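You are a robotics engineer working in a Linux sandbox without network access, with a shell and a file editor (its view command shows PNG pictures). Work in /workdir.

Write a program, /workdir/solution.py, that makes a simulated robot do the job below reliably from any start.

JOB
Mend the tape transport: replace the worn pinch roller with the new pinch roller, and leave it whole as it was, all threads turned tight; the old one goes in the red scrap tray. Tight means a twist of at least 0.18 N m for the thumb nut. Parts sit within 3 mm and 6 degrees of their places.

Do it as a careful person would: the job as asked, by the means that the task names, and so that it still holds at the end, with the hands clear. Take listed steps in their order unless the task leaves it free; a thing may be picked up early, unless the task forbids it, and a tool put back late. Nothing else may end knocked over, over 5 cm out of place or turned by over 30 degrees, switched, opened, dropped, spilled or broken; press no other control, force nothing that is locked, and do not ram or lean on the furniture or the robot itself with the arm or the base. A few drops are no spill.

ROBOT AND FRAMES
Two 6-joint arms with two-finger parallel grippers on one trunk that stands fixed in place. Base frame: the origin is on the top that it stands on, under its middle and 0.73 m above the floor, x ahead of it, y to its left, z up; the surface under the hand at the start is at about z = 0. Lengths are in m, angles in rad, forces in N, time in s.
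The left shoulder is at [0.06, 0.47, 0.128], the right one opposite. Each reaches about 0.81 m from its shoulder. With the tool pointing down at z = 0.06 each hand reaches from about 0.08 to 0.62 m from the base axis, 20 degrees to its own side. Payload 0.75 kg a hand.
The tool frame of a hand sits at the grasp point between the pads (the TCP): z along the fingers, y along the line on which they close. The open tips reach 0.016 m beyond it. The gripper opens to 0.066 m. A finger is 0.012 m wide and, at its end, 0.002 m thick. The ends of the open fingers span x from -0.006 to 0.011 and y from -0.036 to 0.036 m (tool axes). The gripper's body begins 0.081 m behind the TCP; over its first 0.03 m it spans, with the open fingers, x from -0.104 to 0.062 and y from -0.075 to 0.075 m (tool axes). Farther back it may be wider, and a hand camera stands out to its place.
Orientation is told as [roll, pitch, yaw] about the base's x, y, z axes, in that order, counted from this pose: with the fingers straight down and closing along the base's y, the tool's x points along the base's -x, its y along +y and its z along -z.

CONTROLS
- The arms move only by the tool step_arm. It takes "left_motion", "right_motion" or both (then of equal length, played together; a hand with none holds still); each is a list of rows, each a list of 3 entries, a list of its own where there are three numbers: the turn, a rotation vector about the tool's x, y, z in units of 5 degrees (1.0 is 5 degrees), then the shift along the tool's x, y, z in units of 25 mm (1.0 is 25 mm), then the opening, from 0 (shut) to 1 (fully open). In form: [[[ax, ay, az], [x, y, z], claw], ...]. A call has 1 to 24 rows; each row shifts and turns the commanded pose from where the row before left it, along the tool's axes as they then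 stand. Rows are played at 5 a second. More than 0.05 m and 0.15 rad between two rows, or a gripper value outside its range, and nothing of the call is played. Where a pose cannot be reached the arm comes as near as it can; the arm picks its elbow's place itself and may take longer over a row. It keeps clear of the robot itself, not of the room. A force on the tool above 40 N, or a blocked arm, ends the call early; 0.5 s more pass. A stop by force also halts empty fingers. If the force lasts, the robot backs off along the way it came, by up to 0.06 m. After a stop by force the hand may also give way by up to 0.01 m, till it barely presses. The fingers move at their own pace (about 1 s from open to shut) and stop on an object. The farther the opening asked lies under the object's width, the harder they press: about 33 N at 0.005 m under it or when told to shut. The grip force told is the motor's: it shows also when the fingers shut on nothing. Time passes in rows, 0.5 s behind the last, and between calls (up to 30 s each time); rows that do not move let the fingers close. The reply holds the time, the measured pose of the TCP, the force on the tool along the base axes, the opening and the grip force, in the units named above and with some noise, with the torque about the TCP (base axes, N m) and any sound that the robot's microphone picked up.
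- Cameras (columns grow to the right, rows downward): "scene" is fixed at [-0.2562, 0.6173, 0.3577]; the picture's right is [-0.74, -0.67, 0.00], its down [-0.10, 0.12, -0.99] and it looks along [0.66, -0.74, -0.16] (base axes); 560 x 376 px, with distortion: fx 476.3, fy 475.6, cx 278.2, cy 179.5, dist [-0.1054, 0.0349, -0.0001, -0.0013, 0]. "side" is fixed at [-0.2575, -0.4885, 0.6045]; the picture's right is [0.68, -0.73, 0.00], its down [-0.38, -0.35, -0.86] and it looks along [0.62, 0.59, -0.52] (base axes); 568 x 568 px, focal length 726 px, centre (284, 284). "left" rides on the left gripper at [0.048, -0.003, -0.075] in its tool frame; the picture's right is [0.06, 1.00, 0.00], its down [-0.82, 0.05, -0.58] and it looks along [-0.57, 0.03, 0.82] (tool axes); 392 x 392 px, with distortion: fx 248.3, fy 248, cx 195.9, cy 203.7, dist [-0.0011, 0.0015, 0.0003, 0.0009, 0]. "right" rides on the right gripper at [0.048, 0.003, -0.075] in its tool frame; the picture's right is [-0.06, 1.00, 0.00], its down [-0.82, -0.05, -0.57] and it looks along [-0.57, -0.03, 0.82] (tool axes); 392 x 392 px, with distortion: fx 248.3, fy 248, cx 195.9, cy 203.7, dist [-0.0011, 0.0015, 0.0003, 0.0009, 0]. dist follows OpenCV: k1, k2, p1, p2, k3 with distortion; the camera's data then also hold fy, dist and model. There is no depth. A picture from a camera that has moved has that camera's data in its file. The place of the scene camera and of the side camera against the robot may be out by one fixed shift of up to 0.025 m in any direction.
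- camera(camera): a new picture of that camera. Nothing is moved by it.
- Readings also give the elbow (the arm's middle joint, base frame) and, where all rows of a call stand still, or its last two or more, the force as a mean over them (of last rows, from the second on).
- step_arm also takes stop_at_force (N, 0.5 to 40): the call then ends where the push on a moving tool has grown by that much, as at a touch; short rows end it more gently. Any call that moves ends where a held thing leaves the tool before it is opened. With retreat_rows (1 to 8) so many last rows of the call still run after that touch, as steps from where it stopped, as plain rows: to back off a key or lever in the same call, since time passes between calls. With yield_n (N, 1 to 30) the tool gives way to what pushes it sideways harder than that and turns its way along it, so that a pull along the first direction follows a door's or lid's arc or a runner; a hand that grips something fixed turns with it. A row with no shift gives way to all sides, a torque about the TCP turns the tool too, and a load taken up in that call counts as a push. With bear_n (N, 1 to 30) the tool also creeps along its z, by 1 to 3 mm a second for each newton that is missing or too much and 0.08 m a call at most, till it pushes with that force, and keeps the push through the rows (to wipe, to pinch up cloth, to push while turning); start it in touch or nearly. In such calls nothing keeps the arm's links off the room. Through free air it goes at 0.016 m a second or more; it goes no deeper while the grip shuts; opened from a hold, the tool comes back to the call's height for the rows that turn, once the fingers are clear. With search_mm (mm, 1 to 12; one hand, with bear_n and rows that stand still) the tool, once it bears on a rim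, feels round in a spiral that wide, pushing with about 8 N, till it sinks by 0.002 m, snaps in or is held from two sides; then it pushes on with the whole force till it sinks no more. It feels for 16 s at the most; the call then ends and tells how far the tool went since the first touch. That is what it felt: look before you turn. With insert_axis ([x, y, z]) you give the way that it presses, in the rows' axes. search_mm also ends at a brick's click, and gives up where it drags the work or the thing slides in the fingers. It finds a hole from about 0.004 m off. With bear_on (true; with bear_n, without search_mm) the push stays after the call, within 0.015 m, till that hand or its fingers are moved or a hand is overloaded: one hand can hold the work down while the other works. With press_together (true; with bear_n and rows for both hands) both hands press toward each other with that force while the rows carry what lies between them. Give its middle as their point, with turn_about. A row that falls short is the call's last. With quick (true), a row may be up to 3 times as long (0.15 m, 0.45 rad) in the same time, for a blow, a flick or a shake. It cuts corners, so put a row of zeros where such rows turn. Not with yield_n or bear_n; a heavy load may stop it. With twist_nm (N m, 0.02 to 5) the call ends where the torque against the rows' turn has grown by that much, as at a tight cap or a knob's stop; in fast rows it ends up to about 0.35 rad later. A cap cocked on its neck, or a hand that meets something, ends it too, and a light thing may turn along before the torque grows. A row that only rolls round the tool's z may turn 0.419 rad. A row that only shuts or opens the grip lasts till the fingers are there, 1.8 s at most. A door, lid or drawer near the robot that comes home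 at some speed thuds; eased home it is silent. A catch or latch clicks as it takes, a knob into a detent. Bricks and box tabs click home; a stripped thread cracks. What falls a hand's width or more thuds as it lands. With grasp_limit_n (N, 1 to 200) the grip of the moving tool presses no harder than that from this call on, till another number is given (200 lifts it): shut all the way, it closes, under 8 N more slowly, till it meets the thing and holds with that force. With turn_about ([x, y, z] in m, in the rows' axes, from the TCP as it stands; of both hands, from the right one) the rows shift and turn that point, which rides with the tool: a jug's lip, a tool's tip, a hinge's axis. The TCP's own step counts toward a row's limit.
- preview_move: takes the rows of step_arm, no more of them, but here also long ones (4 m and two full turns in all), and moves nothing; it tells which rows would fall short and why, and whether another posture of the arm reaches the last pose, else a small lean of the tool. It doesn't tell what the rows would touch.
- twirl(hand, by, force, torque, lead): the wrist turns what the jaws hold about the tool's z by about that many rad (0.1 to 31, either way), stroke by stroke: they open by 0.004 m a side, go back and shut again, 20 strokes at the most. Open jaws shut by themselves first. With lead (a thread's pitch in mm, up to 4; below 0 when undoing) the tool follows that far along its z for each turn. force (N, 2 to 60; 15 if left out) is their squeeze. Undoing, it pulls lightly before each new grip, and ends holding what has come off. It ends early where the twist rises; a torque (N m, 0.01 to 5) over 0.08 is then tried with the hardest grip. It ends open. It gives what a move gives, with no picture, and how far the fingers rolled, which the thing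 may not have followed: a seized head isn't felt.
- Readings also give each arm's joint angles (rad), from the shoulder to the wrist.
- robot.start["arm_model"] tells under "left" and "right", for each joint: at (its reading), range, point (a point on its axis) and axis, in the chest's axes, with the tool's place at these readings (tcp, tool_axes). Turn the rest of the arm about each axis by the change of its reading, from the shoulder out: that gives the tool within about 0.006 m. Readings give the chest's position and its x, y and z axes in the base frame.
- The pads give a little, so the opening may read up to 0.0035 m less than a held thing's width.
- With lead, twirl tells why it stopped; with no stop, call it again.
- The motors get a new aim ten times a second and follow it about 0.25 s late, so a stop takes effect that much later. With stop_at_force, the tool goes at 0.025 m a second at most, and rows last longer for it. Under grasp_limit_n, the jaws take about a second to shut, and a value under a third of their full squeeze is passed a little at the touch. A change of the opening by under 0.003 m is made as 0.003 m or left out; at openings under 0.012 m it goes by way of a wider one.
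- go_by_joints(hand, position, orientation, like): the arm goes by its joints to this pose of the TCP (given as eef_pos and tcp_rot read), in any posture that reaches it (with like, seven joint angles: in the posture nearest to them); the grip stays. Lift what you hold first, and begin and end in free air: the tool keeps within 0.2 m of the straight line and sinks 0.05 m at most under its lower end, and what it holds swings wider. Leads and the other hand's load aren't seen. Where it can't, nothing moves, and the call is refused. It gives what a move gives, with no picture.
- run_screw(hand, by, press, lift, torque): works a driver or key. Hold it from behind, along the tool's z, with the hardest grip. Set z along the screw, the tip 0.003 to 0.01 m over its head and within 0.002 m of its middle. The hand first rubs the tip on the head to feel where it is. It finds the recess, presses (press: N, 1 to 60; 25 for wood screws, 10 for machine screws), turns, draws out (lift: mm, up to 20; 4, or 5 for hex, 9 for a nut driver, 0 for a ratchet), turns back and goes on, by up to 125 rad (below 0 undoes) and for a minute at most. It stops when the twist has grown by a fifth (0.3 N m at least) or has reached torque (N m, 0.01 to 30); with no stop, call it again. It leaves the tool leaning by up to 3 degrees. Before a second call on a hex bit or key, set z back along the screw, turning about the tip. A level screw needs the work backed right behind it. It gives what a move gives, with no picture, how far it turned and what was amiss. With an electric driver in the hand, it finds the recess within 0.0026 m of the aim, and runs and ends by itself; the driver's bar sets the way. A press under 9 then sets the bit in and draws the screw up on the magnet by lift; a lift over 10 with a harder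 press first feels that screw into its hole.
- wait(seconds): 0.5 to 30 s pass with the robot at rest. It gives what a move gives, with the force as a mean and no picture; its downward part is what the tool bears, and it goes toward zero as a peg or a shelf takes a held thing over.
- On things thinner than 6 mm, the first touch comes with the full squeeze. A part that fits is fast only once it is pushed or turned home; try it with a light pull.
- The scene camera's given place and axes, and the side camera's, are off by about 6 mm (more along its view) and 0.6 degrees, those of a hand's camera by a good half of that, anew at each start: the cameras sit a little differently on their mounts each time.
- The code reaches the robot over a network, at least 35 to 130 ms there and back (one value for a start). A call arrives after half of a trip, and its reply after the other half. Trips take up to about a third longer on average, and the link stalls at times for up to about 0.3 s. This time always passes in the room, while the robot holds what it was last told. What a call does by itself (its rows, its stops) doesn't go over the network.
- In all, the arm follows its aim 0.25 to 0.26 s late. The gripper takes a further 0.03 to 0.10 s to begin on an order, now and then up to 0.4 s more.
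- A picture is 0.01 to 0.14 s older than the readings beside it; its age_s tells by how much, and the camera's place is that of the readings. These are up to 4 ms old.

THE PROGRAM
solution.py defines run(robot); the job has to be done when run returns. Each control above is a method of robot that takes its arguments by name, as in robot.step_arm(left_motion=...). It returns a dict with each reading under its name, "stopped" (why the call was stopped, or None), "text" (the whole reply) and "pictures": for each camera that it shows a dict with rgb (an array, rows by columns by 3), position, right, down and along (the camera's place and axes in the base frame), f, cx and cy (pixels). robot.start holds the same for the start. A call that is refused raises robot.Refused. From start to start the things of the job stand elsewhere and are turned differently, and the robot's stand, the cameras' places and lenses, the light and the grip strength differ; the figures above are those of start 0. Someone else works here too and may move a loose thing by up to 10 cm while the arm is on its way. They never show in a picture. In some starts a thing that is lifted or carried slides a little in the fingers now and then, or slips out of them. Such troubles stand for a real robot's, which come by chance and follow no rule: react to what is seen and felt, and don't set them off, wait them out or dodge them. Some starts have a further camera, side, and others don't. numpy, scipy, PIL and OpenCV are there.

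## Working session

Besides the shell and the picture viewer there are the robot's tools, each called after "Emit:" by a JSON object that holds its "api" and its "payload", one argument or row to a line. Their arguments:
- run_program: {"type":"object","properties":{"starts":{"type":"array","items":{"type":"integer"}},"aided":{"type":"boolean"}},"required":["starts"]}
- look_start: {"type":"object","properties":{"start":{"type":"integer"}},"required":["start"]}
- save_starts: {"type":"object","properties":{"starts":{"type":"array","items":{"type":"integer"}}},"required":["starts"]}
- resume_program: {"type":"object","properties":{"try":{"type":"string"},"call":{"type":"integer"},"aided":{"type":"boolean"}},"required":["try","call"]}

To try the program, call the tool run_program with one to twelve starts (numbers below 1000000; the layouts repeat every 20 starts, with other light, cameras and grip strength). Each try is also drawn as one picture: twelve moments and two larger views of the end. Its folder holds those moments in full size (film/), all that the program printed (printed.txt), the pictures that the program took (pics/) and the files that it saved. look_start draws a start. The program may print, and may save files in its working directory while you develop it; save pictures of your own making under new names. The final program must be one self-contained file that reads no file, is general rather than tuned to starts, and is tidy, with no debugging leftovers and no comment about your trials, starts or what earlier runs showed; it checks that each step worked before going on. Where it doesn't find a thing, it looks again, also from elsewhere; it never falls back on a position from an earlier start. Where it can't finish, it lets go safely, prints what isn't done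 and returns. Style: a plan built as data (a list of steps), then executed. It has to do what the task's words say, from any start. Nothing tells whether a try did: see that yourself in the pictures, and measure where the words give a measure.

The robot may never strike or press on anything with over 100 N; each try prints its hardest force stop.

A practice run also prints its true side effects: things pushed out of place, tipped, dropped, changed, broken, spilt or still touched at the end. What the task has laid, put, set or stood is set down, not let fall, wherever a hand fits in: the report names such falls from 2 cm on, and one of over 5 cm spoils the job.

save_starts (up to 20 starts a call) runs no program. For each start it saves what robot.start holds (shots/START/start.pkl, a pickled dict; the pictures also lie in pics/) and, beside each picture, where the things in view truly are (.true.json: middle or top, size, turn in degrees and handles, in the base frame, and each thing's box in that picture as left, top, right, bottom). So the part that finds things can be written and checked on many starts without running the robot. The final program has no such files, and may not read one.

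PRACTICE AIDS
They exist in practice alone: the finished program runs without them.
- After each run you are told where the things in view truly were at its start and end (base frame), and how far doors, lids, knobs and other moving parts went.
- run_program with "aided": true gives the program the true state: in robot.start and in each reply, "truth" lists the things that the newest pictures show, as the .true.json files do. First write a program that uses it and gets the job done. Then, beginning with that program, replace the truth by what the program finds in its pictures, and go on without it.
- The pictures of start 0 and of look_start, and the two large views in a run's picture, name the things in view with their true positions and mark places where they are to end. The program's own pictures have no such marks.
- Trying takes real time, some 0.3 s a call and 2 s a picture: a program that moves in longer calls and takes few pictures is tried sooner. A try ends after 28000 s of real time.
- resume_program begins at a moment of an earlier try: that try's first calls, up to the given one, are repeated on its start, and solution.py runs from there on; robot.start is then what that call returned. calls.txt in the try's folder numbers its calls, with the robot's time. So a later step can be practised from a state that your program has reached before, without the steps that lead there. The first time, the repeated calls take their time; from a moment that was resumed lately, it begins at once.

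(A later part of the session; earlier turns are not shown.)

```bash
cd /workdir; cat src/c_arm.py src/d_world.py
```

```text
# ---------------------------------------------------------------- arms

JOINTS = [0, 1, 3, 4, 5, 6]
FULL_OPENING = 0.066
DEAD_BAND = np.array([0.003, 0.0145, 0.007, 0.003, 0.005, 0.003])
STIFFNESS = np.array([43, 265, 227, 10.4, 37, 10.4])
WRIST_LIMIT = 3.0
WANDER = spread(0.0007, 0.003)


class Arm:
    """One arm with soft joints, steered in the base frame.

    Its `errors` are learnt from its pictures: offsets of the joints, of the tool and of the arm's
    foot, and a remainder that holds only near the present pose.
    """

    def __init__(self, robot, side):
        self.robot, self.side = robot, side
        start = robot.start
        model = start["arm_model"][side]
        chest = pose(start["chest position"], np.array(start["chest axes"], float).T)
        self.zero = np.array(model["at"])[JOINTS]
        self.limits = np.array(model["range"])[JOINTS]
        self.axes = np.array(model["axis"])[JOINTS] @ chest[:3, :3].T
        self.axes /= norm(self.axes, axis=1, keepdims=True)
        self.pivots = carry(chest, np.array(model["point"])[JOINTS])
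        self.home = chest @ pose(model["tcp"], turn(turn_vector(np.array(model["tool_axes"]).T)))
        self.roll_sense = np.sign(self.axes[5] @ self.home[:3, 2])
        self.note(start)
        self.told_mount = self.mount = inv(self.told) @ View(start["pictures"][side]).camera
        self.errors, self.strain = np.zeros(24), np.zeros(6)
        self.acquainted, self.board_colour = False, None
        self.claw = min(1.0, self.opening / FULL_OPENING)

    # kinematics

    def forward(self, joints):
        """The tool's pose and its Jacobian, as the robot reckons them."""
        frame, axes, pivots = np.eye(4), [], []
        for axis, pivot, angle in zip(self.axes, self.pivots, joints - self.zero):
            axes.append(frame[:3, :3] @ axis)
            pivots.append(carry(frame, pivot))
            rotation = turn(axis * angle)
            frame = frame @ pose(pivot - rotation @ pivot, rotation)
        frame = frame @ self.home
        return frame, np.c_[np.cross(axes, frame[:3, 3] - pivots), axes].T

    def true_pose(self, joints, errors=None):
        """The same with the errors allowed for."""
        errors = self.errors if errors is None else errors
        frame, jacobian = self.forward(joints + errors[:6])
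        foot, tool = nudged(np.eye(4), errors[12:18]), nudged(np.eye(4), errors[6:12])
        return nudged(foot @ frame @ tool, errors[18:]), jacobian

    @staticmethod
    def solve(model, goal, joints):
        """Joints at which model(joints) is the goal, and whether they were found."""
        for _ in range(40):
            frame, jacobian = model(joints)
            miss = difference(goal, frame)
            if np.abs(miss).max() < 1e-5:
                return joints, True
            step = np.linalg.solve(jacobian.T @ jacobian + 1e-5 * np.eye(6), jacobian.T @ miss)
            joints = joints + step * min(1, 0.3 / np.abs(step).max())
        return joints, False

    @property
    def frame(self):
        return self.true_pose(self.joints)[0]

    # readings

    def note(self, reply):
        self.reply = reply
        axes = Rotation.from_euler("xyz", reply[self.side + "_tcp_rot"]).as_matrix() @ DOWN
        self.told = pose(reply[self.side + "_eef_pos"], axes)
        self.joints = self.solve(self.forward, self.told, np.array(reply[self.side + "_joint angles"])[JOINTS])[0]
        self.opening = reply[self.side + "_gripper_width"]

    def first_doubt(self):
        """Covariance of the errors before any picture."""
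        joints = 0.03 ** 2 * np.eye(6)
        shift = self.forward(self.joints)[1][:3]
        gain = joints @ shift.T @ inv(shift @ joints @ shift.T + 0.007 ** 2 * np.eye(3))
        return block_diag(joints - gain @ shift @ joints, spread(0.0004, 0.006), spread(0.0015, 0.003), WANDER)

    def picture(self):
        view = View(self.robot.camera(camera=self.side)["pictures"][self.side])
        joints = self.solve(self.forward, view.camera @ inv(self.told_mount), self.joints)[0]
        self.joints, self.strain = joints, self.strain + self.joints - joints
        if self.mount is self.told_mount and self.opening > FULL_OPENING - 0.002:
            self.find_fingers(view)
        view.arm, view.camera = self, self.frame @ self.mount
        view.hide_fingers(self.mount, self.opening)
        return view

    def find_fingers(self, view):
        """Measures where the camera truly sits against the fingertips."""
        view.camera = self.told_mount
        fit = view.search([[Fingers(self.opening)]], [], block_diag(spread(0.003, 1e-5), STILL), 6, dark_to_light=True)
        if fit.support > 0.8:
            self.mount = fit.frames[0]

    def camera_slope(self):
        """How the camera's pose changes with each of the errors."""
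        camera = self.frame @ self.mount
        return np.stack([difference(self.true_pose(self.joints, self.errors + 1e-5 * e)[0] @ self.mount, camera)
                         for e in np.eye(24)], 1) / 1e-5

    # motion

    def play(self, track, touching=False, boldness=1.0, roll_step=0.415, **options):
        """Leads the joints through the track, pushing each through its dead band first.

        The track holds joint angles, and plain numbers where the opening is to change.
        Returns whether it was played to its end.
        """
        began = last = self.joints
        asked, rows = self.forward(last + self.strain)[0], []
        strain, moving = np.clip(self.strain, -DEAD_BAND, DEAD_BAND), np.zeros(6)
        for entry in [last] * bool(norm(strain - self.strain) > 0.003) + list(track):
            if np.isscalar(entry):
                self.claw = float(np.clip(entry / FULL_OPENING, 0, 1))
                rows.append([[0, 0, 0], [0, 0, 0], self.claw])
                continue
            way = entry - last
            if way[5] and not way[:5].any():
                goal = asked @ pose(axes=turn((0, 0, way[5] * self.roll_sense)))
                shift, angle = np.zeros(3), np.array([0, 0, way[5] * self.roll_sense])
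                parts = np.ceil(abs(way[5]) / roll_step)
            else:
                push = np.clip(np.abs(way) / 0.001, 0, 1)
                strain = strain + boldness * push * (np.sign(way) * DEAD_BAND - strain)
                moving = np.where(push > 0.5, np.sign(way), moving)
                goal = self.forward(entry + strain)[0]
                step = inv(asked) @ goal
                shift, angle = step[:3, 3], turn_vector(step[:3, :3])
                parts = max(1, np.ceil(norm(shift) / 0.049), np.ceil(norm(angle) / 0.148))
            for i in range(int(parts)):
                rows.append([(np.degrees(angle / parts) / 5).tolist(),
                             (turn(-angle * i / parts) @ shift / parts / 0.025).tolist(), self.claw])
            asked, last = goal, entry
        for first in range(0, len(rows), 24):
            self.note(self.robot.step_arm(**{self.side + "_motion": rows[first:first + 24]}, **options))
            if self.reply["stopped"]:
                self.strain = np.zeros(6)
                return False
        self.strain = self.solve(self.forward, asked, last)[0] - self.joints
        if not touching:
            slid = (np.abs(self.joints - began) > 0.002) & (moving != 0)
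            self.strain = np.where(slid, moving * DEAD_BAND, np.clip(self.strain, -DEAD_BAND, DEAD_BAND))
        return True

    def reach(self, goal, near=None):
        """Joints that put the tool at the goal."""
        joints, reached = self.solve(self.true_pose, goal, self.joints if near is None else near)
        if not reached:
            raise Trouble(f"the {self.side} arm cannot reach {goal[:3, 3].round(3)}")
        return joints

    def span(self, point):
        """Level distance of a point from the arm's upright axis."""
        return norm((point - self.pivots[0])[:2])

    def wrist_for(self, goal):
        """The wrist's angle at the goal, counted anticlockwise from above."""
        bearing, bearing_now = (np.arctan2(*(frame[:2, 3] - self.pivots[0, :2])[::-1]) for frame in (goal, self.frame))
        return wrapped(self.wrist + yaw_of(goal) - yaw_of(self.frame) - bearing + bearing_now)

    def track(self, legs):
        """Joints, row by row, along straight legs given as (tool pose, speed)."""
        frame, joints, track = self.frame, self.joints, []
        for goal, speed in legs:
            shift, swing = goal[:3, 3] - frame[:3, 3], wrapped(yaw_of(goal) - yaw_of(frame))
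            wrist = self.reach(pose(goal[:3, 3], frame[:3, :3]), joints)[5] - self.roll_sense * swing
            swing += self.roll_sense * (wrist - wrapped(wrist))
            lean = turn_vector(turn((0, 0, -swing)) @ goal[:3, :3] @ frame[:3, :3].T)
            count = max(1, int(np.ceil(max(norm(shift) / (0.2 * speed), (abs(swing) + norm(lean)) / 0.135))))
            steps = np.ones(count) if count < 3 else np.r_[0.5, np.ones(count - 1), 0.4, 0.1]
            for part in np.cumsum(steps) / steps.sum():
                axes = turn((0, 0, part * swing)) @ turn(part * lean) @ frame[:3, :3]
                joints = self.reach(pose(frame[:3, 3] + part * shift, axes), joints)
                joints[5] = np.clip(joints[5], -WRIST_LIMIT, WRIST_LIMIT)
                track.append(joints)
            frame = goal
        return track

    def move(self, *legs, opening=None, **options):
        if opening is not None:
            self.claw = float(np.clip(opening / FULL_OPENING, 0, 1))
        track = self.track(legs)
        return self.play(track + track[-1:], **options)

    def settle(self, goal, within, height_within=0.0015, point=(0, 0, 0), lever=0.03):
        """Trims a point of the tool onto its goal, mostly with the joints that stick least.

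        The lever is how far from that point a turn about the upright matters.
        """
        weights = np.array([1, 1, within / height_within, 0.04, 0.04, 1.5 * lever])
        for attempt in range(5):
            frame, jacobian = self.true_pose(self.joints)
            miss = difference(goal @ pose(point), frame @ pose(point))
            if (norm(miss[:2]) < within and abs(miss[2]) < height_within and norm(miss[3:5]) < 0.025
                    and abs(miss[5]) * lever < within):
                return
            jacobian[:3] += np.cross(jacobian[3:].T, frame[:3, :3] @ point).T
            options = []
            for used in ([0, 4, 5], [0, 1, 4, 5], [0, 1, 2, 3, 4, 5]):
                step = np.zeros(6)
                step[used] = np.linalg.lstsq(weights[:, None] * jacobian[:, used], weights * miss, rcond=None)[0]
                options.append((norm(weights * (miss - jacobian @ step)) + 0.6 * within * len(used), step))
            step = min(options, key=lambda option: option[0])[1]
            if not self.play([self.joints + 0.9 * step], boldness=0.9 ** attempt):
                return

    def bend(self, force):
        """By how much to lead the joints so that the hand bears up (or down, below zero) with this force."""
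        return self.true_pose(self.joints)[1][2] * force / STIFFNESS * (0, 1, 1, 0, 0, 0)

    def rolled(self, angle, joints=None):
        """The joints with the wrist alone set to this angle."""
        return np.r_[(self.joints if joints is None else joints)[:5], -self.roll_sense * angle]

    @property
    def wrist(self):
        return -self.roll_sense * self.joints[5]

    def twist(self, lead):
        """Sets the wrist's aim this far ahead of where it stands, which makes a known torque."""
        rows = [[[0, 0, np.degrees(-lead - self.strain[5] * self.roll_sense) / 5], [0, 0, 0], self.claw]]
        aim = self.rolled(self.wrist + lead)[5]
        self.note(self.robot.step_arm(**{self.side + "_motion": rows + [[[0, 0, 0], [0, 0, 0], self.claw]] * 2}))
        self.strain[5] = 0 if self.reply["stopped"] else aim - self.joints[5]

    def grip(self, opening):
        return self.play([opening], touching=True)


# ---------------------------------------------------------------- the things

BOARD_TOP, DECK_TOP, STUD_TOP, POST_TOP, TRAY_FLOOR = 0.009, 0.045, 0.122, 0.073, 0.004
STUDS = {"left": (0.0, 0.082), "right": (0.0, -0.082)}
POST = (-0.014, -0.028)


class Part(Body):
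    """A part that slides onto upright pins of the deck.

    `seat` is its place there, `entry` the height at which it meets the pins, `width` what the grip
    reads on it, and `tips` how high above its underside the fingertips take it.
    """

    def __init__(self, name, shapes, tint, seat, entry, width, tips=0.003):
        super().__init__(name, shapes, tint)
        self.seat, self.entry, self.width, self.tips = level(*seat), entry, width, tips
        self.holes = np.array([(0, 0, 0)] if self.round else [(*stud, 0) for stud in STUDS.values()])
        self.untouched = True


def make_deck():
    shapes = [Box(0, 0, 0.1493, 0.239, 0.011, 0.0447, 0.006),
              Box(0.015, 0.030, 0.016, 0.058, DECK_TOP, 0.060, drawn=False),
              Disc(0.009, POST[1], 0.003, DECK_TOP, 0.072, drawn=False),
              Disc(*POST, 0.003, DECK_TOP, POST_TOP, drawn=False)]
    for side in (-1, 1):
        shapes += [Disc(0.0527, side * 0.085, 0.0181, DECK_TOP, 0.0505),
                   Disc(0.0527, side * 0.085, 0.004, 0.0505, 0.063, drawn=False),
                   Disc(0.065, side * 0.110, 0.0032, DECK_TOP, 0.046),
                   Disc(-0.065, side * 0.110, 0.0032, DECK_TOP, 0.046)]
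    for stud in STUDS.values():
        shapes += [Disc(*stud, 0.0107, DECK_TOP, 0.052),
                   Disc(*stud, 0.007, 0.052, 0.076, drawn=False),
                   Disc(*stud, 0.011, 0.076, 0.081),
                   Disc(*stud, 0.003, 0.081, STUD_TOP)]
    return Body("tape transport", shapes)


def make_tray():
    walls = [Box(side * 0.04, 0, 0.003, 0.083, 0, 0.022, drawn=False) for side in (-1, 1)]
    walls += [Box(0, side * 0.04, 0.083, 0.003, 0, 0.022, drawn=False) for side in (-1, 1)]
    floor = Box(0, 0, 0.08, 0.08, 0, TRAY_FLOOR, drawn=False)
    return Body("scrap tray", [floor, Rim(0, 0, 0.082, 0.082, 0.001, 0.0215, 0.004)] + walls, (0.77, 0.24))


def make_parts():
    def holes(top):
        return [Disc(*stud, 0.0038, top - 0.001, top) for stud in STUDS.values()]

    cover = [Box(0, 0, 0.0557, 0.2075, 0, 0.0124)] + holes(0.0124)
    shield = [Box(0, 0, 0.0514, 0.2, 0, 0.0043), Box(0, 0, 0.0074, 0.0695, 0.0043, 0.0147, 0.01)] + holes(0.0043)
    roller = [Disc(0, 0, 0.017, 0, 0.0163, (0.0087,))]
    nut = [Disc(0, 0, 0.01365, 0.0044, 0.0144, (0.0031,))]
    spacer = [Disc(0, 0, 0.0091, 0, 0.0142, (0.0036,))]
    parts = [Part("cover", cover, (-0.1, 0.2), (0, 0, 0.099), STUD_TOP, 0.055),
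             Part("shield", shield, (0.35, -0.35), (0, 0, 0.081), STUD_TOP, 0.0074, 0.0065),
             Part("cap", [Disc(0, 0, 0.012, 0, 0.0103)], (-0.1, 0.15), (*POST, 0.065), POST_TOP, 0.023, 0.0025),
             Part("worn roller", roller, (0.15, -0.1), (*POST, 0.048), POST_TOP, 0.0328),
             Part("new roller", roller, (-0.25, 0.45), (*POST, 0.048), POST_TOP, 0.0328)]
    for side, stud in STUDS.items():
        parts += [Part(f"{side} nut", nut, (0.2, -0.7), (*stud, 0.111), STUD_TOP, 0.0269),
                  Part(f"{side} spacer", spacer, (-0.75, 1.0), (*stud, 0.085), STUD_TOP, 0.0168)]
    return {part.name: part for part in parts}


class World:
    """What is believed about the arms and the things, kept up to date from the pictures.

    `doubt` is the covariance of the left arm's errors, the right arm's, and the poses of board and deck.
    """

    BLOCKS = {"left": slice(0, 24), "right": slice(24, 48)}
    FIXED, DECK = slice(48, 60), slice(54, 60)

    def __init__(self, arms):
        self.arms, self.last_seen = arms, {}
        self.board = Body("board", [Box(0, 0, 0.32, 0.66, 0, BOARD_TOP, 0.012)])
        self.deck, self.tray, self.parts = make_deck(), make_tray(), make_parts()
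        for part in self.parts.values():
            if part.name != "new roller":
                part.carrier, part.local = self.deck, part.seat
        self.doubt = block_diag(*[arm.first_doubt() for arm in arms.values()], np.zeros((12, 12)))

    def bodies(self):
        things = [self.tray, *self.parts.values()]
        return [self.board, self.deck] + [thing for thing in things if thing.carrier is not None]

    def held_by(self, arm):
        return next((part for part in self.parts.values() if part.carrier is arm), None)

    def loosen(self, block, doubt):
        self.doubt[block, block] += doubt

    def shake_deck(self, shift):
        """Allows for the deck having slid about this far on the board."""
        self.loosen(self.DECK, spread((shift, shift, 0), (0, 0, 8 * shift)))

    # the camera against board and deck

    def forget_remainder(self, arm):
        """The arm's local error fades as it moves away from where it last looked."""
        gone = norm(difference(arm.frame, self.last_seen.get(arm.side, arm.frame)) * np.repeat([1, 0.1], 3))
        keep, block = 0.9 * np.exp(-gone / 0.1), slice(self.BLOCKS[arm.side].stop - 6, self.BLOCKS[arm.side].stop)
        fade = np.ones(60)
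        fade[block] = keep
        arm.errors[18:] *= keep
        self.doubt *= np.outer(fade, fade)
        self.loosen(block, (1 - keep ** 2) * WANDER)
        self.last_seen[arm.side] = arm.frame

    def slope(self, arm):
        slope = np.zeros((18, 60))
        slope[:6, self.BLOCKS[arm.side]], slope[6:, self.FIXED] = arm.camera_slope(), np.eye(12)
        return slope

    def fit_scene(self, view, arm, tries, reaches=(12, 7, 4, 3)):
        """Fits camera, board and deck together."""
        whole = [self.deck] + [part for part in self.parts.values() if part.carrier is self.deck and part.untouched]
        others = [body for body in self.bodies()[1:] if body not in whole]
        slope = self.slope(arm)
        return view.search([[self.board], whole], others, slope @ self.doubt @ slope.T, tries, reaches)

    @staticmethod
    def convincing(fit):
        on_deck = fit.hits[fit.owners == 2]
        return fit.hits.sum() >= 20 and fit.support > 0.6 and (len(on_deck) < 30 or on_deck.mean() > 0.6)

    def learn(self, view, arm, fit):
        slope = self.slope(arm)
        before = slope @ self.doubt @ slope.T
        gain = self.doubt @ slope.T @ inv(before)
        self.doubt = self.doubt - gain @ (before - fit.covariance) @ gain.T
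        self.doubt = (self.doubt + self.doubt.T) / 2
        for _ in range(3):
            now = arm.frame @ arm.mount, self.board.frame, self.deck.frame
            change = gain @ np.concatenate([difference(*pair) for pair in zip(fit.frames, now)])
            for side, block in self.BLOCKS.items():
                self.arms[side].errors += change[block]
            for body, shift in zip((self.board, self.deck), change[self.FIXED].reshape(2, 6)):
                body.put(nudged(body.frame, shift))
        view.camera = arm.frame @ arm.mount

    def look(self, arm):
        """Takes a picture and learns from it. The view is `puzzling` if it shows something else than expected."""
        self.forget_remainder(arm)
        self.shake_deck(0.0002)
        view = arm.picture()
        fit = self.fit_scene(view, arm, 1 if arm.acquainted else 20)
        if not self.convincing(fit) and len(fit.hits) >= 30:
            doubt = self.doubt.copy()
            self.shake_deck(0.006)
            self.loosen(slice(self.BLOCKS[arm.side].stop - 6, self.BLOCKS[arm.side].stop), 9 * WANDER)
            fit = self.fit_scene(view, arm, 20, (20, 12, 7, 4, 3))
            if not self.convincing(fit):
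                self.doubt = doubt
        view.puzzling = len(fit.hits) >= 30 and not self.convincing(fit)
        if self.convincing(fit):
            self.learn(view, arm, fit)
            arm.acquainted = True
        return view

    def find_transport(self, view, arm):
        """Searches a whole picture for the transport on its board. Returns whether it is there."""
        cover = self.parts["cover"]
        faces = [(self.board.shapes[0], BOARD_TOP), (self.deck.shapes[0], DECK_TOP),
                 (cover.shapes[0], cover.seat[2, 3] + cover.height)]
        together = np.kron(np.ones((2, 2)), spread((0.015, 0.015, 0.001), (0.002, 0.002, 0.06)))
        self.doubt[self.FIXED, self.FIXED] = together + block_diag(STILL, spread((0.001, 0.001, 1e-4), (1e-3, 1e-3, 0.005)))
        fits = []
        for x, y, yaw in view.sweep(faces, (0.35, 0), 0.5, np.radians(np.arange(-60, 61, 5)), 0.004, 1.5)[:6]:
            for body in (self.board, self.deck):
                body.put(level(x, y, 0, yaw))
            fits.append((self.fit_scene(view, arm, 4, (20, 12, 7, 4, 3)), self.deck.frame))
        fit, frame = max(fits, key=lambda pair: pair[0].merit, default=(None, None))
        if fit is None or fit.support < 0.7 or fit.hits[fit.owners == 2].sum() < 100:
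            return False
        for body in (self.board, self.deck):
            body.put(frame)
        self.learn(view, arm, fit)
        return True

    # single things

    def floors(self, thing):
        """The bodies that the thing could lie on, with the heights of their tops over the table."""
        flat = [body for body in self.bodies() if not body.round and body is not thing
                and body.carrier not in self.arms.values()]
        return [(body, (inv(self.board.frame) @ body.frame)[2, 3] + body.shapes[0].top) for body in flat]

    def floor_at(self, thing, x, y):
        """Height of what the thing would lie on at this place of the board's frame."""
        def over(body):
            point = carry(inv(body.frame) @ self.board.frame, (x, y, 0))
            return np.all(np.abs(point[:2]) < body.shapes[0].high[:2])

        return max([top for body, top in self.floors(thing) if over(body)], default=0.0)

    def ways_to_lie(self, thing, x, y, yaw, floor):
        """Poses, in the board's frame and each with its doubt, of a thing seen there at that level."""
        flat = spread((0.004, 0.004, 0.0006), (0.004, 0.004, 0.001 if thing.round else 0.06))
        ways = [(level(x, y, floor, yaw), flat)] if abs(self.floor_at(thing, x, y) - floor) < 0.002 else []
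        beyond = np.abs((x, y)) - self.board.face.high[:2]
        if thing.round and floor == BOARD_TOP and -0.008 < beyond.max() < thing.radius:
            outward = np.r_[np.sign((x, y)) * (beyond == beyond.max()), 0]
            lean = np.arcsin(min(0.8, BOARD_TOP / (1.3 * thing.radius)))
            axes = turn(np.cross((0, 0, 1), outward) * lean)
            ways.append((pose((x, y, thing.radius * np.sin(lean)) - axes[:, 2] * (1, 1, 0) * thing.height, axes),
                         spread((0.004, 0.004, 0.0015), (0.03, 0.03, 0.001)) + spread(0, 0.1 * np.abs(outward[[1, 0, 2]]))))
        return ways

    def looks_like(self, view, thing, frame):
        """Whether the colour at this pose is the thing's."""
        others = [body for body in self.bodies()[1:] if body is not thing]
        board = view.colour(carry(self.board.frame, self.board.top_points((0.3, 0.5, 0.7, 0.9))), others)
        colour = view.colour(carry(frame, thing.top_points((0.7, 0.85))), [])
        if board is not None:
            view.arm.board_colour = board
        if colour is None or view.arm.board_colour is None:
            return colour is not None
        ratio = np.log((colour + 3) / (view.arm.board_colour + 3))
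        return norm(ratio[[0, 2]] - ratio[1] - thing.tint) < 0.55

    def accept(self, view, thing, fits):
        """Takes over the best of the fits that show the thing lying loose. Returns whether there is one."""
        for fit in sorted(fits, key=lambda fit: -fit.merit):
            middle = carry(fit.frames[1], [(0, 0, thing.height / 2)])
            clash = any(body.distance(middle)[0] < 0 for body in self.bodies() if body is not thing)
            if fit.support > 0.72 and fit.hits.sum() >= 28 and not clash and self.looks_like(view, thing, fit.frames[1]):
                thing.put(fit.frames[1], self.board)
                return True
        return False

    def refit(self, view, thing):
        """Looks for a loose thing just where it is thought to lie."""
        lean = 0.03 if tilt_of(inv(self.board.frame) @ thing.frame) > 0.1 else 0.003
        doubt = spread((0.004, 0.004, 0.0005), (lean, lean, 0.001 if thing.round else 0.05))
        return any(self.accept(view, thing, [view.locate(thing, self.bodies(), doubt, tries)]) for tries in (2, 12))

    def find(self, view, thing, centre, span):
        """Searches the picture for a loose thing, within the span of a point of the base frame."""
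        known, back = (thing.carrier, thing.local), inv(self.board.frame)
        yaws = [0.0] if thing.round else yaw_of(thing.frame) + np.radians(np.arange(-90, 90, 5))
        fits = []
        for floor in {0.0, BOARD_TOP} | {round(top, 3) for _, top in self.floors(thing) if thing is not self.tray}:
            face = [(thing.face, self.board.frame[2, 3] + floor + thing.face.top)]
            ways = []
            for x, y, yaw in view.sweep(face, centre, span, yaws, 0.0015 if thing.round else 0.003, 1.0):
                x, y, _ = carry(back, (x, y, floor))
                ways += self.ways_to_lie(thing, x, y, yaw - yaw_of(self.board.frame), floor)
            for frame, doubt in ways[:6]:
                thing.put(self.board.frame @ frame, self.board)
                fits.append(view.locate(thing, self.bodies(), doubt, 2))
        thing.carrier, thing.local = known
        return self.accept(view, thing, fits)

    def refit_held(self, view, arm, part):
        """Measures how the part sits in the fingers. Returns whether it was seen there."""
        for slide, swing, tries in ((0.002, 0.03, 2), (0.005, 0.2, 40)):
            doubt = spread((slide, 0.0003, slide), (0.004, swing, 0.001 if part.round else 0.006), arm.frame)
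            fit = view.locate(part, self.bodies(), doubt, tries)
            if fit.support > (0.85 if tries == 2 else 0.7) and fit.hits.sum() >= 14:
                part.put(fit.frames[1], arm)
                return True
        return False

    def gap_to_seat(self, view, part):
        """How far above its seat a part on the pins is seen, or None where it is not seen."""
        part.put(self.deck.frame @ part.seat, self.deck)
        doubt = spread((0.0006, 0.0006, 0.005), (0.01, 0.01, 0.001) if part.round else (0.04, 0.01, 0.006), part.frame)
        fit = view.locate(part, self.bodies(), doubt, 12)
        if fit.support < 0.7 or fit.hits.sum() < 14:
            return None
        return carry(inv(part.frame) @ fit.frames[1], part.holes)[:, 2].max()
```

```bash
cd /workdir; cat src/e_job.py
```

```text
# ---------------------------------------------------------------- the job

REACH = 0.565
HIGH, LOW = 0.140, 0.050
STROKE = 2.9
THREAD_TURNS, PILOT_DEPTH = 6.15, 0.005
TIGHT = 0.28
AROUND = np.radians(np.arange(-180, 180, 15))
PROBES = [(0, 0), (0, 0)] + [(r * np.cos(a), r * np.sin(a)) for r in (0.0012, 0.0024) for a in TURN * np.arange(5) * 0.4]


class Dropped(Trouble):
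    """A part is no longer in the fingers."""


def gripper_points(opening):
    """Points on the fingers, the gripper's body and its camera, in the tool's frame."""
    points = [(x, side * (opening / 2 + out), TIP - up) for side in (-1, 1)
              for up in (0, 0.005, 0.012, 0.02, 0.03, 0.045, 0.06)
              for x in (-0.001 - 0.23 * up, 0.004, min(0.0095 + 0.25 * up, 0.023))
              for out in (0, 0.003 + 0.27 * up)]
    points += [(x, y, -0.08) for x in np.linspace(-0.035, 0.06, 6) for y in np.linspace(-0.075, 0.075, 9)]
    return np.array(points + [(x, y, -0.058) for x in (0.035, 0.05, 0.065) for y in (-0.02, 0, 0.02)])


class Job:
    def __init__(self, robot):
        self.arms = {side: Arm(robot, side) for side in ("left", "right")}
        self.world = World(self.arms)
        self.board, self.deck, self.tray = self.world.board, self.world.deck, self.world.tray
        self.parts = self.world.parts
        self.turns_out = {f"{side} nut": 0.0 for side in STUDS}
        self.resting = set()

    # which arm, and how it gets there

    def arms_for(self, *frames):
        """The arms that reach all these places, the one nearer to the transport first."""
        arms = sorted(self.arms.values(), key=lambda arm: arm.span(self.deck.frame[:3, 3]))
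        return [arm for arm in arms if all(arm.span(frame[:3, 3]) < REACH for frame in frames)]

    def arm_for(self, frame):
        return (self.arms_for(frame) or [min(self.arms.values(), key=lambda arm: arm.span(frame[:3, 3]))])[0]

    def rest(self, arm):
        if arm.side not in self.resting:
            self.cruise(arm, hand(0.27, 0.7 * arm.pivots[0, 1], 0.24), FULL_OPENING)
            self.resting.add(arm.side)

    def travel(self, arm, goal, opening=None):
        """Moves this arm to the goal once the other is out of the way."""
        self.rest(next(other for other in self.arms.values() if other is not arm))
        self.resting.discard(arm.side)
        self.cruise(arm, goal, opening)

    def cruise(self, arm, goal, opening):
        """Up, across and down, high enough to clear what lies between."""
        load, start = self.world.held_by(arm), arm.frame
        path = carry(inv(self.deck.frame), np.linspace(start[:3, 3], goal[:3, 3], 20)) * (1, 1, 0) + (0, 0, 0.03)
        near_deck = self.deck.face.distance(path).min() < 0.025 + (load.radius if load else 0.015)
        height = self.board.frame[2, 3] + (HIGH if near_deck else LOW) + max(TIP, load.local[2, 3] if load else 0)
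        legs = [(raised(goal, max(0, height - goal[2, 3])), 0.15 if load else 0.2)]
        if norm((goal - start)[:2, 3]) < 0.012 and abs(wrapped(yaw_of(goal) - yaw_of(start))) < 0.2:
            legs = []
        elif start[2, 3] < height - 0.004:
            legs.insert(0, (raised(start, height - start[2, 3]), 0.1))
        if not legs or goal[2, 3] < height:
            legs.append((goal, 0.1))
        self.move(arm, *legs, opening=opening)

    def move(self, arm, *legs, **options):
        if not arm.move(*legs, **options):
            self.check_hold(arm)
            raise Trouble(f"the {arm.side} arm was stopped: {arm.reply['stopped']}")
        self.check_hold(arm)

    def check_hold(self, arm):
        part = self.world.held_by(arm)
        if part and (arm.opening < part.width - 0.004 or "left the tool" in (arm.reply["stopped"] or "")):
            self.write_off(part)

    def write_off(self, part):
        """Notes that the part has fallen somewhere under the hand."""
        x, y, _ = (inv(self.board.frame) @ part.frame)[:3, 3]
        yaw = 0 if part.round else yaw_of(part.frame) - yaw_of(self.board.frame)
        part.put(self.board.frame @ level(x, y, self.world.floor_at(part, x, y), yaw), self.board)
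        self.world.shake_deck(0.001)
        raise Dropped(f"the {part.name} slipped out of the fingers")

    def easiest(self, arm, tools, opening, thing):
        """Index of the tool pose that keeps best clear of other things and turns the wrist least."""
        points = gripper_points(opening)
        others = [body for body in self.world.bodies() if body is not thing and body.carrier is not arm]

        def cost(tool):
            gaps = np.array([body.distance(carry(tool, points)) for body in others])
            crowding = (np.maximum(0, 0.006 - gaps) ** 2).sum() / 0.003 ** 2
            yaw = wrapped(yaw_of(tool) - yaw_of(self.deck.frame))
            return crowding + 0.3 * abs(yaw) + 100 * (abs(arm.wrist_for(tool)) > WRIST_LIMIT - 0.2)

        return min(range(len(tools)), key=lambda i: cost(tools[i]))

    # looking

    def look(self, arm):
        """A picture, from which the place of a held part is measured too."""
        view, part = self.world.look(arm), self.world.held_by(arm)
        if part:
            view.shows_load = self.world.refit_held(view, arm, part)
            self.check_hold(arm)
        return view

    def look_at_deck(self, arm):
        view = self.look(arm)
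        if view.puzzling:
            raise Trouble("the transport is not where it was")
        return view

    def lookouts(self, arm, point):
        """Poses from which the arm sees the surroundings of a point."""
        for yaw, height in ((0, 0.17), (-1.3, 0.2), (1.3, 0.2), (0, 0.27), (-2.2, 0.24), (2.2, 0.24)):
            place = point[:2] - 0.2 * height * np.array([np.cos(yaw), np.sin(yaw)])
            place += (arm.pivots[0, :2] - place) * max(0, 1 - (REACH - 0.04) / arm.span(np.r_[place, 0]))
            tool = hand(*np.clip(place, (0.14, -1), (0.42, 1)), height, yaw)
            if abs(arm.wrist_for(tool)) < WRIST_LIMIT - 0.1:
                yield tool

    def seek(self, thing, points):
        """Searches for a loose thing about these points, from one side after another."""
        for point in points:
            arm = thing.carrier if thing.carrier in self.arms.values() else self.arm_for(pose(point))
            for tool in self.lookouts(arm, point):
                self.travel(arm, tool, None if self.world.held_by(arm) else FULL_OPENING)
                if self.world.find(self.look(arm), thing, point, 0.22):
                    return
        raise Trouble(f"the {thing.name} is not to be found")

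    def spot(self, arm, thing):
        """Makes sure where a loose thing lies."""
        ways = [thing.frame[:3, 3] + (0, 0, thing.height + 0.045 + TIP)]
        yaws = AROUND if thing.round else yaw_of(thing.frame) + np.array([-1, 1]) * np.pi / 2
        tools = [hand(*ways[0], yaw) for yaw in yaws]
        self.travel(arm, tools[self.easiest(arm, tools, FULL_OPENING, thing)], FULL_OPENING)
        view = self.look(arm)
        if not (self.world.refit(view, thing) or self.world.find(view, thing, thing.frame[:3, 3], 0.15)):
            self.seek(thing, [thing.frame[:3, 3]])

    def steer(self, arm, aim, within, height_within=0.0015, thing=None):
        """Brings the tool to aim(), which each new picture may shift."""
        load = self.world.held_by(arm)
        point, lever = (load.local[:3, 3], 0.015 if load.round else 0.082) if load else (np.zeros(3), 0.03)
        for _ in range(4):
            view = self.look_at_deck(arm)
            if thing is not None and thing.carrier is self.board and not self.world.refit(view, thing):
                raise Trouble(f"the {thing.name} is not where it was")
            miss = norm(difference(aim(), arm.frame)[:3] * (1, 1, 0.5))
            if miss > 0.005:
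                self.move(arm, (aim(), 0.04))
            arm.settle(aim(), within, height_within, point, lever)
            self.check_hold(arm)
            if miss < 6 * within:
                return

    # taking and leaving

    def surround(self, arm, part, tips, lead=0.003):
        """Puts the open fingers round a part, which ends `lead` along the pads from the wrist's axis."""
        yaws = AROUND if part.round else np.array([-1, 1]) * np.pi / 2
        grasps = [hand(0, 0, tips + TIP, yaw) @ pose((-lead, 0, 0)) for yaw in yaws]
        if tilt_of(part.frame) > 0.15:
            grasps = sorted(grasps, key=lambda grasp: abs((part.frame @ grasp)[2, 1]))[:2]
        opening = min(FULL_OPENING, part.width + 0.014)
        grasp = grasps[self.easiest(arm, [part.frame @ grasp for grasp in grasps], opening, part)]
        clear = part.height - tips + 0.009
        self.travel(arm, raised(part.frame @ grasp, clear), opening)
        self.steer(arm, lambda: raised(part.frame @ grasp, clear), 0.001, 0.004, part)
        self.move(arm, (part.frame @ grasp, 0.04))
        self.steer(arm, lambda: part.frame @ grasp, 0.0007, 0.0012)

    def close_on(self, arm, part):
        """Shuts the fingers on the part, which they centre and square between them."""
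        local = inv(arm.frame) @ part.frame
        arm.grip(0)
        if abs(arm.opening - part.width) > 0.002:
            raise Trouble(f"the fingers missed the {part.name}")
        local[1, 3] = 0
        part.carrier, part.local, part.untouched = arm, local, False

    def draw(self, arm, distance, most_force):
        """Draws a held part straight up in short steps, harder while it sticks. Returns whether it came."""
        start, force, risen = arm.frame, 0.0, 0.0
        while risen < distance and force <= most_force:
            joints = arm.reach(raised(start, risen + 0.004)) + arm.bend(force)
            arm.play([joints, joints], touching=True)
            self.check_hold(arm)
            before, risen = risen, arm.frame[2, 3] - start[2, 3]
            force = force + 3 if risen - before < 0.0015 else max(0.0, force - 3)
        arm.play([arm.joints], touching=True)
        self.world.shake_deck(0.001)
        return risen >= distance

    def lift(self, arm, part, from_pins):
        """Lifts a gripped part clear and makes sure that it has come along."""
        rise = 0.025
        if from_pins:
            rise = part.entry + 0.012 - (inv(self.deck.frame) @ part.frame)[2, 3]
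        self.move(arm, (raised(arm.frame, max(rise, 0.005)), 0.03))
        if not self.look(arm).shows_load:
            raise Trouble(f"the {part.name} is not seen in the fingers")

    def take(self, arm, part):
        if part.carrier is arm:
            return
        on_pins = part.carrier is self.deck
        self.surround(arm, part, part.tips)
        self.close_on(arm, part)
        if on_pins and not self.draw(arm, 0.005, 12):
            part.carrier, part.local = self.deck, part.seat
            raise Trouble(f"the {part.name} does not come off")
        self.lift(arm, part, on_pins)

    def let_go(self, arm, part, carrier):
        """Opens the fingers and draws them back, till the part is well in view."""
        part.put(part.frame, carrier)
        arm.play([arm.joints, min(FULL_OPENING, part.width + 0.012)], touching=True)
        start = arm.frame
        self.move(arm, (raised(start, 0.016), 0.05), (raised(start, 0.04), 0.1))

    def set_down(self, arm, part, places, watch=None):
        """Stands the held part at the easiest of the poses that places() gives."""
        tools = [place @ inv(part.local) for place in places()]
        chosen = self.easiest(arm, tools, min(FULL_OPENING, part.width + 0.012), part)

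        def aim(height):
            return raised(places()[chosen] @ inv(part.local), height)

        self.travel(arm, aim(0.03 if watch else 0.012))
        self.steer(arm, lambda: aim(0.03 if watch else 0.012), 0.002, 0.004, watch)
        self.move(arm, (aim(0.005), 0.04), (aim(-0.002), 0.02), touching=True)
        x, y, _ = carry(inv(self.board.frame), part.frame[:3, 3])
        yaw = 0 if part.round else yaw_of(part.frame) - yaw_of(self.board.frame)
        self.let_go(arm, part, self.board)
        part.put(self.board.frame @ level(x, y, self.world.floor_at(part, x, y), yaw), self.board)
        if not self.world.refit(self.look(arm), part):
            self.spot(arm, part)

    def free_place(self, part, arms):
        """A clear place on the board that all these arms reach, in the board's frame."""
        if part.round:
            places = [level(x, y, BOARD_TOP) for x in (-0.128, 0.12) for y in np.linspace(-0.3, 0.3, 61)]
        else:
            places = [level(0.015, side * y, BOARD_TOP, side * np.pi / 2) for side in (-1, 1) for y in (0.285, 0.19)]
        others = [body for body in self.world.bodies()[1:] if body is not part]

        def cost(place):
            frame = self.board.frame @ place
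            points = carry(frame, part.top_points((0.5, 1)) * (1, 1, 0.5))
            gaps = [body.distance(points).min() for body in others]
            crowding = sum(max(0, (0.03 if body.round else 0.018) - gap) for body, gap in zip(others, gaps))
            span = max(arm.span(frame[:3, 3]) for arm in arms)
            shared = len(self.arms_for(frame)) > len(arms)
            return 1000 * crowding + 100 * (span > REACH) + span + 0.5 * shared + 2 * (place[0, 3] > 0.1)

        return min(places, key=cost)

    def park(self, arm, part, arms):
        """Sets a held part down on the board, within reach of all these arms."""
        place = self.free_place(part, arms)
        if not part.round and abs(arm.wrist_for(self.board.frame @ place @ inv(part.local))) > WRIST_LIMIT - 0.2:
            place = place @ level(0, 0, 0, np.pi)
        spins = AROUND if part.round else [0]
        self.set_down(arm, part, lambda: [self.board.frame @ place @ level(0, 0, 0, spin) for spin in spins])

    def bring(self, part, goal):
        """Gets the part into a hand that reaches the goal, by way of the board where need be."""
        for _ in range(4):
            holder = part.carrier if part.carrier in self.arms.values() else None
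            if part.carrier is self.board:
                self.spot((self.arms_for(part.frame, goal) or [self.arm_for(part.frame)])[0], part)
            arm = holder or (self.arms_for(part.frame, goal) or [self.arm_for(part.frame)])[0]
            self.take(arm, part)
            if arm in self.arms_for(goal) or not self.arms_for(goal):
                if self.sits_well(part):
                    return arm
                self.park(arm, part, [arm])
            else:
                self.park(arm, part, list(self.arms.values()))
        raise Trouble(f"the {part.name} cannot be gripped well")

    @staticmethod
    def sits_well(part):
        x, _, z = part.local[:3, 3]
        return tilt_of(part.local) < 0.1 and -0.003 < x < 0.009 and -0.0035 < z - TIP - part.tips < 0.005

    # putting on

    def height_of(self, part):
        """Height of the part's highest hole, in the deck's frame."""
        return carry(inv(self.deck.frame) @ part.frame, part.holes)[:, 2].max()

    def enter(self, arm, part, depth):
        """Gets a held part this deep onto its pins. Returns the tool's pose for each height of the part."""
        spins = AROUND if part.round else [0, np.pi][:1 + (part.name == "shield")]
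        tools = [self.deck.frame @ part.seat @ level(0, 0, 0, spin) @ inv(part.local) for spin in spins]
        spin = spins[self.easiest(arm, tools, min(FULL_OPENING, part.width + 0.012), part)]
        probe = np.zeros(2)

        def aim(height):
            return self.deck.frame @ level(*(part.seat[:2, 3] + probe), height, spin) @ inv(part.local)

        self.travel(arm, aim(part.entry + 0.014))
        for probe in PROBES:
            self.look_at_deck(arm)
            if not self.sits_well(part):
                raise Trouble(f"the {part.name} has shifted in the fingers")
            self.move(arm, (aim(part.entry + 0.003), 0.02))
            self.steer(arm, lambda: aim(part.entry + 0.003), 0.0004)
            self.move(arm, (aim(part.entry - depth - 0.001), 0.012), touching=True)
            self.world.shake_deck(0.0005)
            self.look_at_deck(arm)
            if self.height_of(part) < part.entry - 0.0035:
                return aim
            self.move(arm, (raised(arm.frame, part.entry + 0.008 - self.height_of(part)), 0.03))
        raise Trouble(f"the {part.name} does not go on")

    def check_seated(self, arm, part, within=0.0025):
        gap = self.world.gap_to_seat(self.look_at_deck(arm), part)
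        if gap is None:
            part.put(part.frame, self.board)
            raise Trouble(f"the {part.name} is not seen in its place")
        return gap < within

    def press(self, arm, part, force):
        """Presses a part home with the shut fingers."""
        tools = [self.deck.frame @ part.seat @ hand(0, 0, part.height + TIP, yaw) @ pose((-0.004, 0, 0))
                 for yaw in AROUND]
        local = inv(self.deck.frame) @ tools[self.easiest(arm, tools, 0, part)]
        self.travel(arm, raised(self.deck.frame @ local, 0.025), 0)
        self.steer(arm, lambda: raised(self.deck.frame @ local, 0.014), 0.0007, 0.003)
        self.move(arm, (raised(self.deck.frame @ local, 0.003), 0.012), touching=True)
        for share in (0.3, 0.55, 0.8, 1.0):
            joints = arm.reach(raised(self.deck.frame @ local, arm.frame[2, 3] - (self.deck.frame @ local)[2, 3] - 0.002))
            if not arm.play([joints + arm.bend(-share * force)] * 3, touching=True):
                break
        self.world.shake_deck(0.001)
        self.move(arm, (raised(arm.frame, 0.04), 0.06), opening=0.04)

    # nuts

    def wind_back(self, arm, nut, tips, wrist):
        """Opens, turns the wrist back and centres the fingers on the stud, the tips this high over the nut's seat."""
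        def aim():
            return pose((self.deck.frame @ nut.seat)[:3, 3] + (0, 0, tips + TIP), hand(0, 0, 0, yaw_of(arm.frame))[:3, :3])

        joints = arm.rolled(arm.wrist, arm.reach(aim()))
        if not arm.play([arm.joints, nut.width + 0.01, joints, arm.rolled(wrist, joints)]):
            raise Trouble(f"the {arm.side} arm was stopped: {arm.reply['stopped']}")
        self.world.shake_deck(0.0004)
        self.steer(arm, aim, 0.0009, 0.002)

    def turn_nut(self, arm, nut, wrist, lead=0.0, **options):
        """Grips the nut on its stud and turns the wrist to this angle. Returns whether it got there."""
        before, joints = arm.wrist, arm.joints + lead
        turned = arm.play([nut.width - 0.007, joints, arm.rolled(wrist, joints)], touching=True, **options)
        if abs(arm.opening - nut.width) > 0.002:
            raise Trouble(f"the fingers lost the {nut.name}")
        self.turns_out[nut.name] += (arm.wrist - before) / TURN
        return turned

    def comes_off(self, arm, nut):
        """Tries the gripped nut with a light pull. If it comes, the hand holds it."""
        nut.put(raised(self.deck.frame @ nut.seat, STUD_TOP - PILOT_DEPTH - nut.seat[2, 3]), arm)
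        if self.draw(arm, 0.005, 3):
            return True
        nut.carrier, nut.local = self.deck, nut.seat
        return False

    # steps

    def find_transport(self):
        views = [(arm, None) for arm in self.arms.values()]
        views += [(arm, hand(0.24, share * arm.pivots[0, 1], 0.27)) for share in (0.3, 0.6) for arm in self.arms.values()]
        for arm, tool in views:
            if tool is not None:
                self.travel(arm, tool, FULL_OPENING)
            if self.world.find_transport(arm.picture(), arm):
                break
        else:
            raise Trouble("the transport is not to be found")
        for arm in reversed(self.arms_for()):
            toward = np.sign(arm.pivots[0, 1] - self.deck.frame[1, 3])
            for tool in (hand(-0.1, toward * 0.2, 0.23), hand(-0.04, toward * 0.16, 0.19, -toward * 1.3)):
                self.travel(arm, self.deck.frame @ tool, FULL_OPENING)
                self.look(arm)
            if not arm.acquainted:
                raise Trouble(f"the {arm.side} camera does not see the transport")

    def find_loose(self, name):
        thing = self.tray if name == self.tray.name else self.parts[name]
        ahead = 0.07 if thing is self.tray else -0.13
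        places = ((ahead, -0.24), (ahead, 0.24), (-ahead, -0.24), (-ahead, 0.24))
        self.seek(thing, [carry(self.board.frame, (x, y, 0)) for x, y in places])

    def unscrew(self, name):
        nut = self.parts[name]
        if nut.carrier is not self.deck:
            return
        arm = self.arm_for(nut.frame)
        self.surround(arm, nut, nut.tips, lead=0)
        nut.untouched = False
        while self.turns_out[name] < THREAD_TURNS + 4:
            last = self.turns_out[name] + 2 * STROKE / TURN > THREAD_TURNS + 0.3
            self.wind_back(arm, nut, nut.tips + last * (STUD_TOP - PILOT_DEPTH - nut.seat[2, 3]), -STROKE)
            self.turn_nut(arm, nut, STROKE)
            if last and self.comes_off(arm, nut):
                return self.lift(arm, nut, True)
        raise Trouble(f"the {name} does not come off")

    def lay_aside(self, name):
        part = self.parts[name]
        arm = part.carrier if part.carrier in self.arms.values() else self.arm_for(part.frame)
        if part.carrier is self.board:
            self.spot(arm, part)
        self.take(arm, part)
        self.park(arm, part, [arm])

    def loosen_cap(self):
        """The smooth cap gives the pads no hold, so it is eased off by the rubber roller under it."""
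        roller, cap = self.parts["worn roller"], self.parts["cap"]
        arm = self.arm_for(roller.frame)
        self.surround(arm, roller, roller.tips, lead=0.004)
        self.close_on(arm, roller)
        cap.untouched, start = False, arm.frame
        try:
            came = self.draw(arm, 0.007, 27)
            self.move(arm, (start, 0.015), touching=True)
        finally:
            roller.carrier, roller.local = self.deck, roller.seat
        self.let_go(arm, roller, self.deck)
        if not came:
            raise Trouble("the cap does not come loose")
        cap.local = raised(cap.seat, self.world.gap_to_seat(self.look_at_deck(arm), cap) or 0)

    def scrap(self, name):
        part = self.parts[name]
        arm = self.bring(part, self.tray.frame)
        self.travel(arm, next(self.lookouts(arm, self.tray.frame[:3, 3])))
        view = self.look(arm)
        if not (self.world.refit(view, self.tray) or self.world.find(view, self.tray, self.tray.frame[:3, 3], 0.2)):
            self.park(arm, part, [arm])
            self.seek(self.tray, [self.tray.frame[:3, 3]])
            raise Trouble("the scrap tray was not where it had been")
        if arm.span(self.tray.frame[:3, 3]) > REACH + 0.02:
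            raise Trouble("the scrap tray is out of reach")
        self.set_down(arm, part, lambda: [self.tray.frame @ level(0, 0, TRAY_FLOOR, spin) for spin in AROUND], self.tray)
        if np.abs((inv(self.tray.frame) @ part.frame)[:2, 3]).max() > 0.026:
            raise Trouble(f"the {name} is not in the tray")

    def put_on(self, name):
        part = self.parts[name]
        seat = part.seat[2, 3]
        arm = self.bring(part, self.deck.frame @ part.seat)
        aim = self.enter(arm, part, min(0.007, part.entry - seat - 0.002))
        self.move(arm, (aim(seat - 0.002), 0.025), touching=True)
        self.world.shake_deck(0.0007)
        self.let_go(arm, part, self.deck)
        if not self.check_seated(arm, part, 0.0025 if name != "cap" else 0.008):
            raise Trouble(f"the {name} stands too high")

    def push_home(self, name):
        part = self.parts[name]
        arm = self.arm_for(part.frame)
        self.press(arm, part, 30)
        if not self.check_seated(arm, part, 0.0015):
            raise Trouble(f"the {name} is not home")

    def start_nut(self, name):
        """Sets the nut on its stud and turns it till the thread has taken it."""
        nut = self.parts[name]
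        arm = self.bring(nut, self.deck.frame @ nut.seat)
        self.enter(arm, nut, PILOT_DEPTH + 0.001)
        nut.carrier, nut.local = self.deck, nut.seat
        self.turns_out[name] = THREAD_TURNS
        for _ in range(2):
            self.wind_back(arm, nut, nut.tips + 0.003, STROKE)
            self.turn_nut(arm, nut, -STROKE, lead=arm.bend(-4))
        if self.comes_off(arm, nut):
            raise Trouble(f"the thread did not take the {name}")

    def tighten(self, name):
        nut = self.parts[name]
        arm = self.arm_for(nut.frame)
        if norm((inv(arm.frame) @ nut.frame)[:2, 3]) > 0.005:
            self.surround(arm, nut, nut.tips, lead=0)
        while self.turns_out[name] > -4:
            self.wind_back(arm, nut, nut.tips, STROKE)
            safely = np.clip(TURN * (self.turns_out[name] - 0.6), 0, 2 * STROKE)
            if not self.turn_nut(arm, nut, STROKE - safely, twist_nm=0.2):
                continue
            while arm.wrist > 0.2 - STROKE:
                free = self.turn_nut(arm, nut, max(-STROKE, arm.wrist - 1.08), roll_step=0.05, twist_nm=0.12)
                if (not free or abs(arm.strain[5]) * STIFFNESS[5] > 0.15) and self.bears(arm, nut, TIGHT):
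                    self.let_go(arm, nut, self.deck)
                    if not self.check_seated(arm, nut, 0.002):
                        raise Trouble(f"the {name} is stuck above its seat")
                    return
        raise Trouble(f"the {name} does not get tight")

    def bears(self, arm, nut, torque):
        """Twists the gripped nut with this torque till it stands. Returns whether it does."""
        for _ in range(12):
            before = arm.wrist
            if before < -STROKE:
                break
            lead = torque / STIFFNESS[5] + DEAD_BAND[5]
            arm.twist(-lead)
            if abs(arm.opening - nut.width) > 0.002:
                raise Trouble(f"the fingers lost the {nut.name}")
            if before - arm.wrist < 0.1 * lead:
                return True
        return False

    def clear_hands(self):
        for arm in self.arms.values():
            self.rest(arm)

    # running

    def recover(self):
        """Frees the hands from wherever a step broke off, keeping a part that is well held."""
        for arm in self.arms.values():
            if arm.side in self.resting:
                continue
            if not self.world.held_by(arm):
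                arm.play([arm.joints, min(FULL_OPENING, arm.opening + 0.012)], touching=True)
            self.move(arm, (raised(arm.frame, max(0.01, 0.18 - arm.frame[2, 3])), 0.05))
            self.world.shake_deck(0.002)
            self.look(arm)

    def attempt(self, step, *arguments):
        """Does one step, trying again after trouble. Returns whether it got done."""
        for again in range(5):
            try:
                if again:
                    self.recover()
                step(self, *arguments)
                return True
            except Trouble as trouble:
                print(f"{step.__name__} {' '.join(arguments)}: {trouble}")
        return False

    def give_up(self):
        for arm in self.arms.values():
            part = self.world.held_by(arm)
            if part:
                self.park(arm, part, [arm])
        self.clear_hands()


PLAN = [
    (Job.find_transport,),
    (Job.find_loose, "scrap tray"),
    (Job.find_loose, "new roller"),
    (Job.unscrew, "left nut"),
    (Job.lay_aside, "left nut"),
    (Job.unscrew, "right nut"),
    (Job.lay_aside, "right nut"),
    (Job.lay_aside, "cover"),
    (Job.lay_aside, "left spacer"),
    (Job.lay_aside, "right spacer"),
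    (Job.lay_aside, "shield"),
    (Job.loosen_cap,),
    (Job.lay_aside, "cap"),
    (Job.scrap, "worn roller"),
    (Job.put_on, "new roller"),
    (Job.put_on, "cap"),
    (Job.push_home, "cap"),
    (Job.put_on, "shield"),
    (Job.put_on, "right spacer"),
    (Job.put_on, "left spacer"),
    (Job.put_on, "cover"),
    (Job.start_nut, "right nut"),
    (Job.tighten, "right nut"),
    (Job.start_nut, "left nut"),
    (Job.tighten, "left nut"),
    (Job.clear_hands,),
]


def run(robot):
    job = Job(robot)
    for number, step in enumerate(PLAN):
        if not job.attempt(*step):
            job.attempt(Job.give_up)
            print("Not done:", "; ".join(" ".join((action.__name__, *names)) for action, *names in PLAN[number:]))
            return
    print("The new pinch roller is in, the transport is whole and the worn roller lies in the scrap tray.")
```

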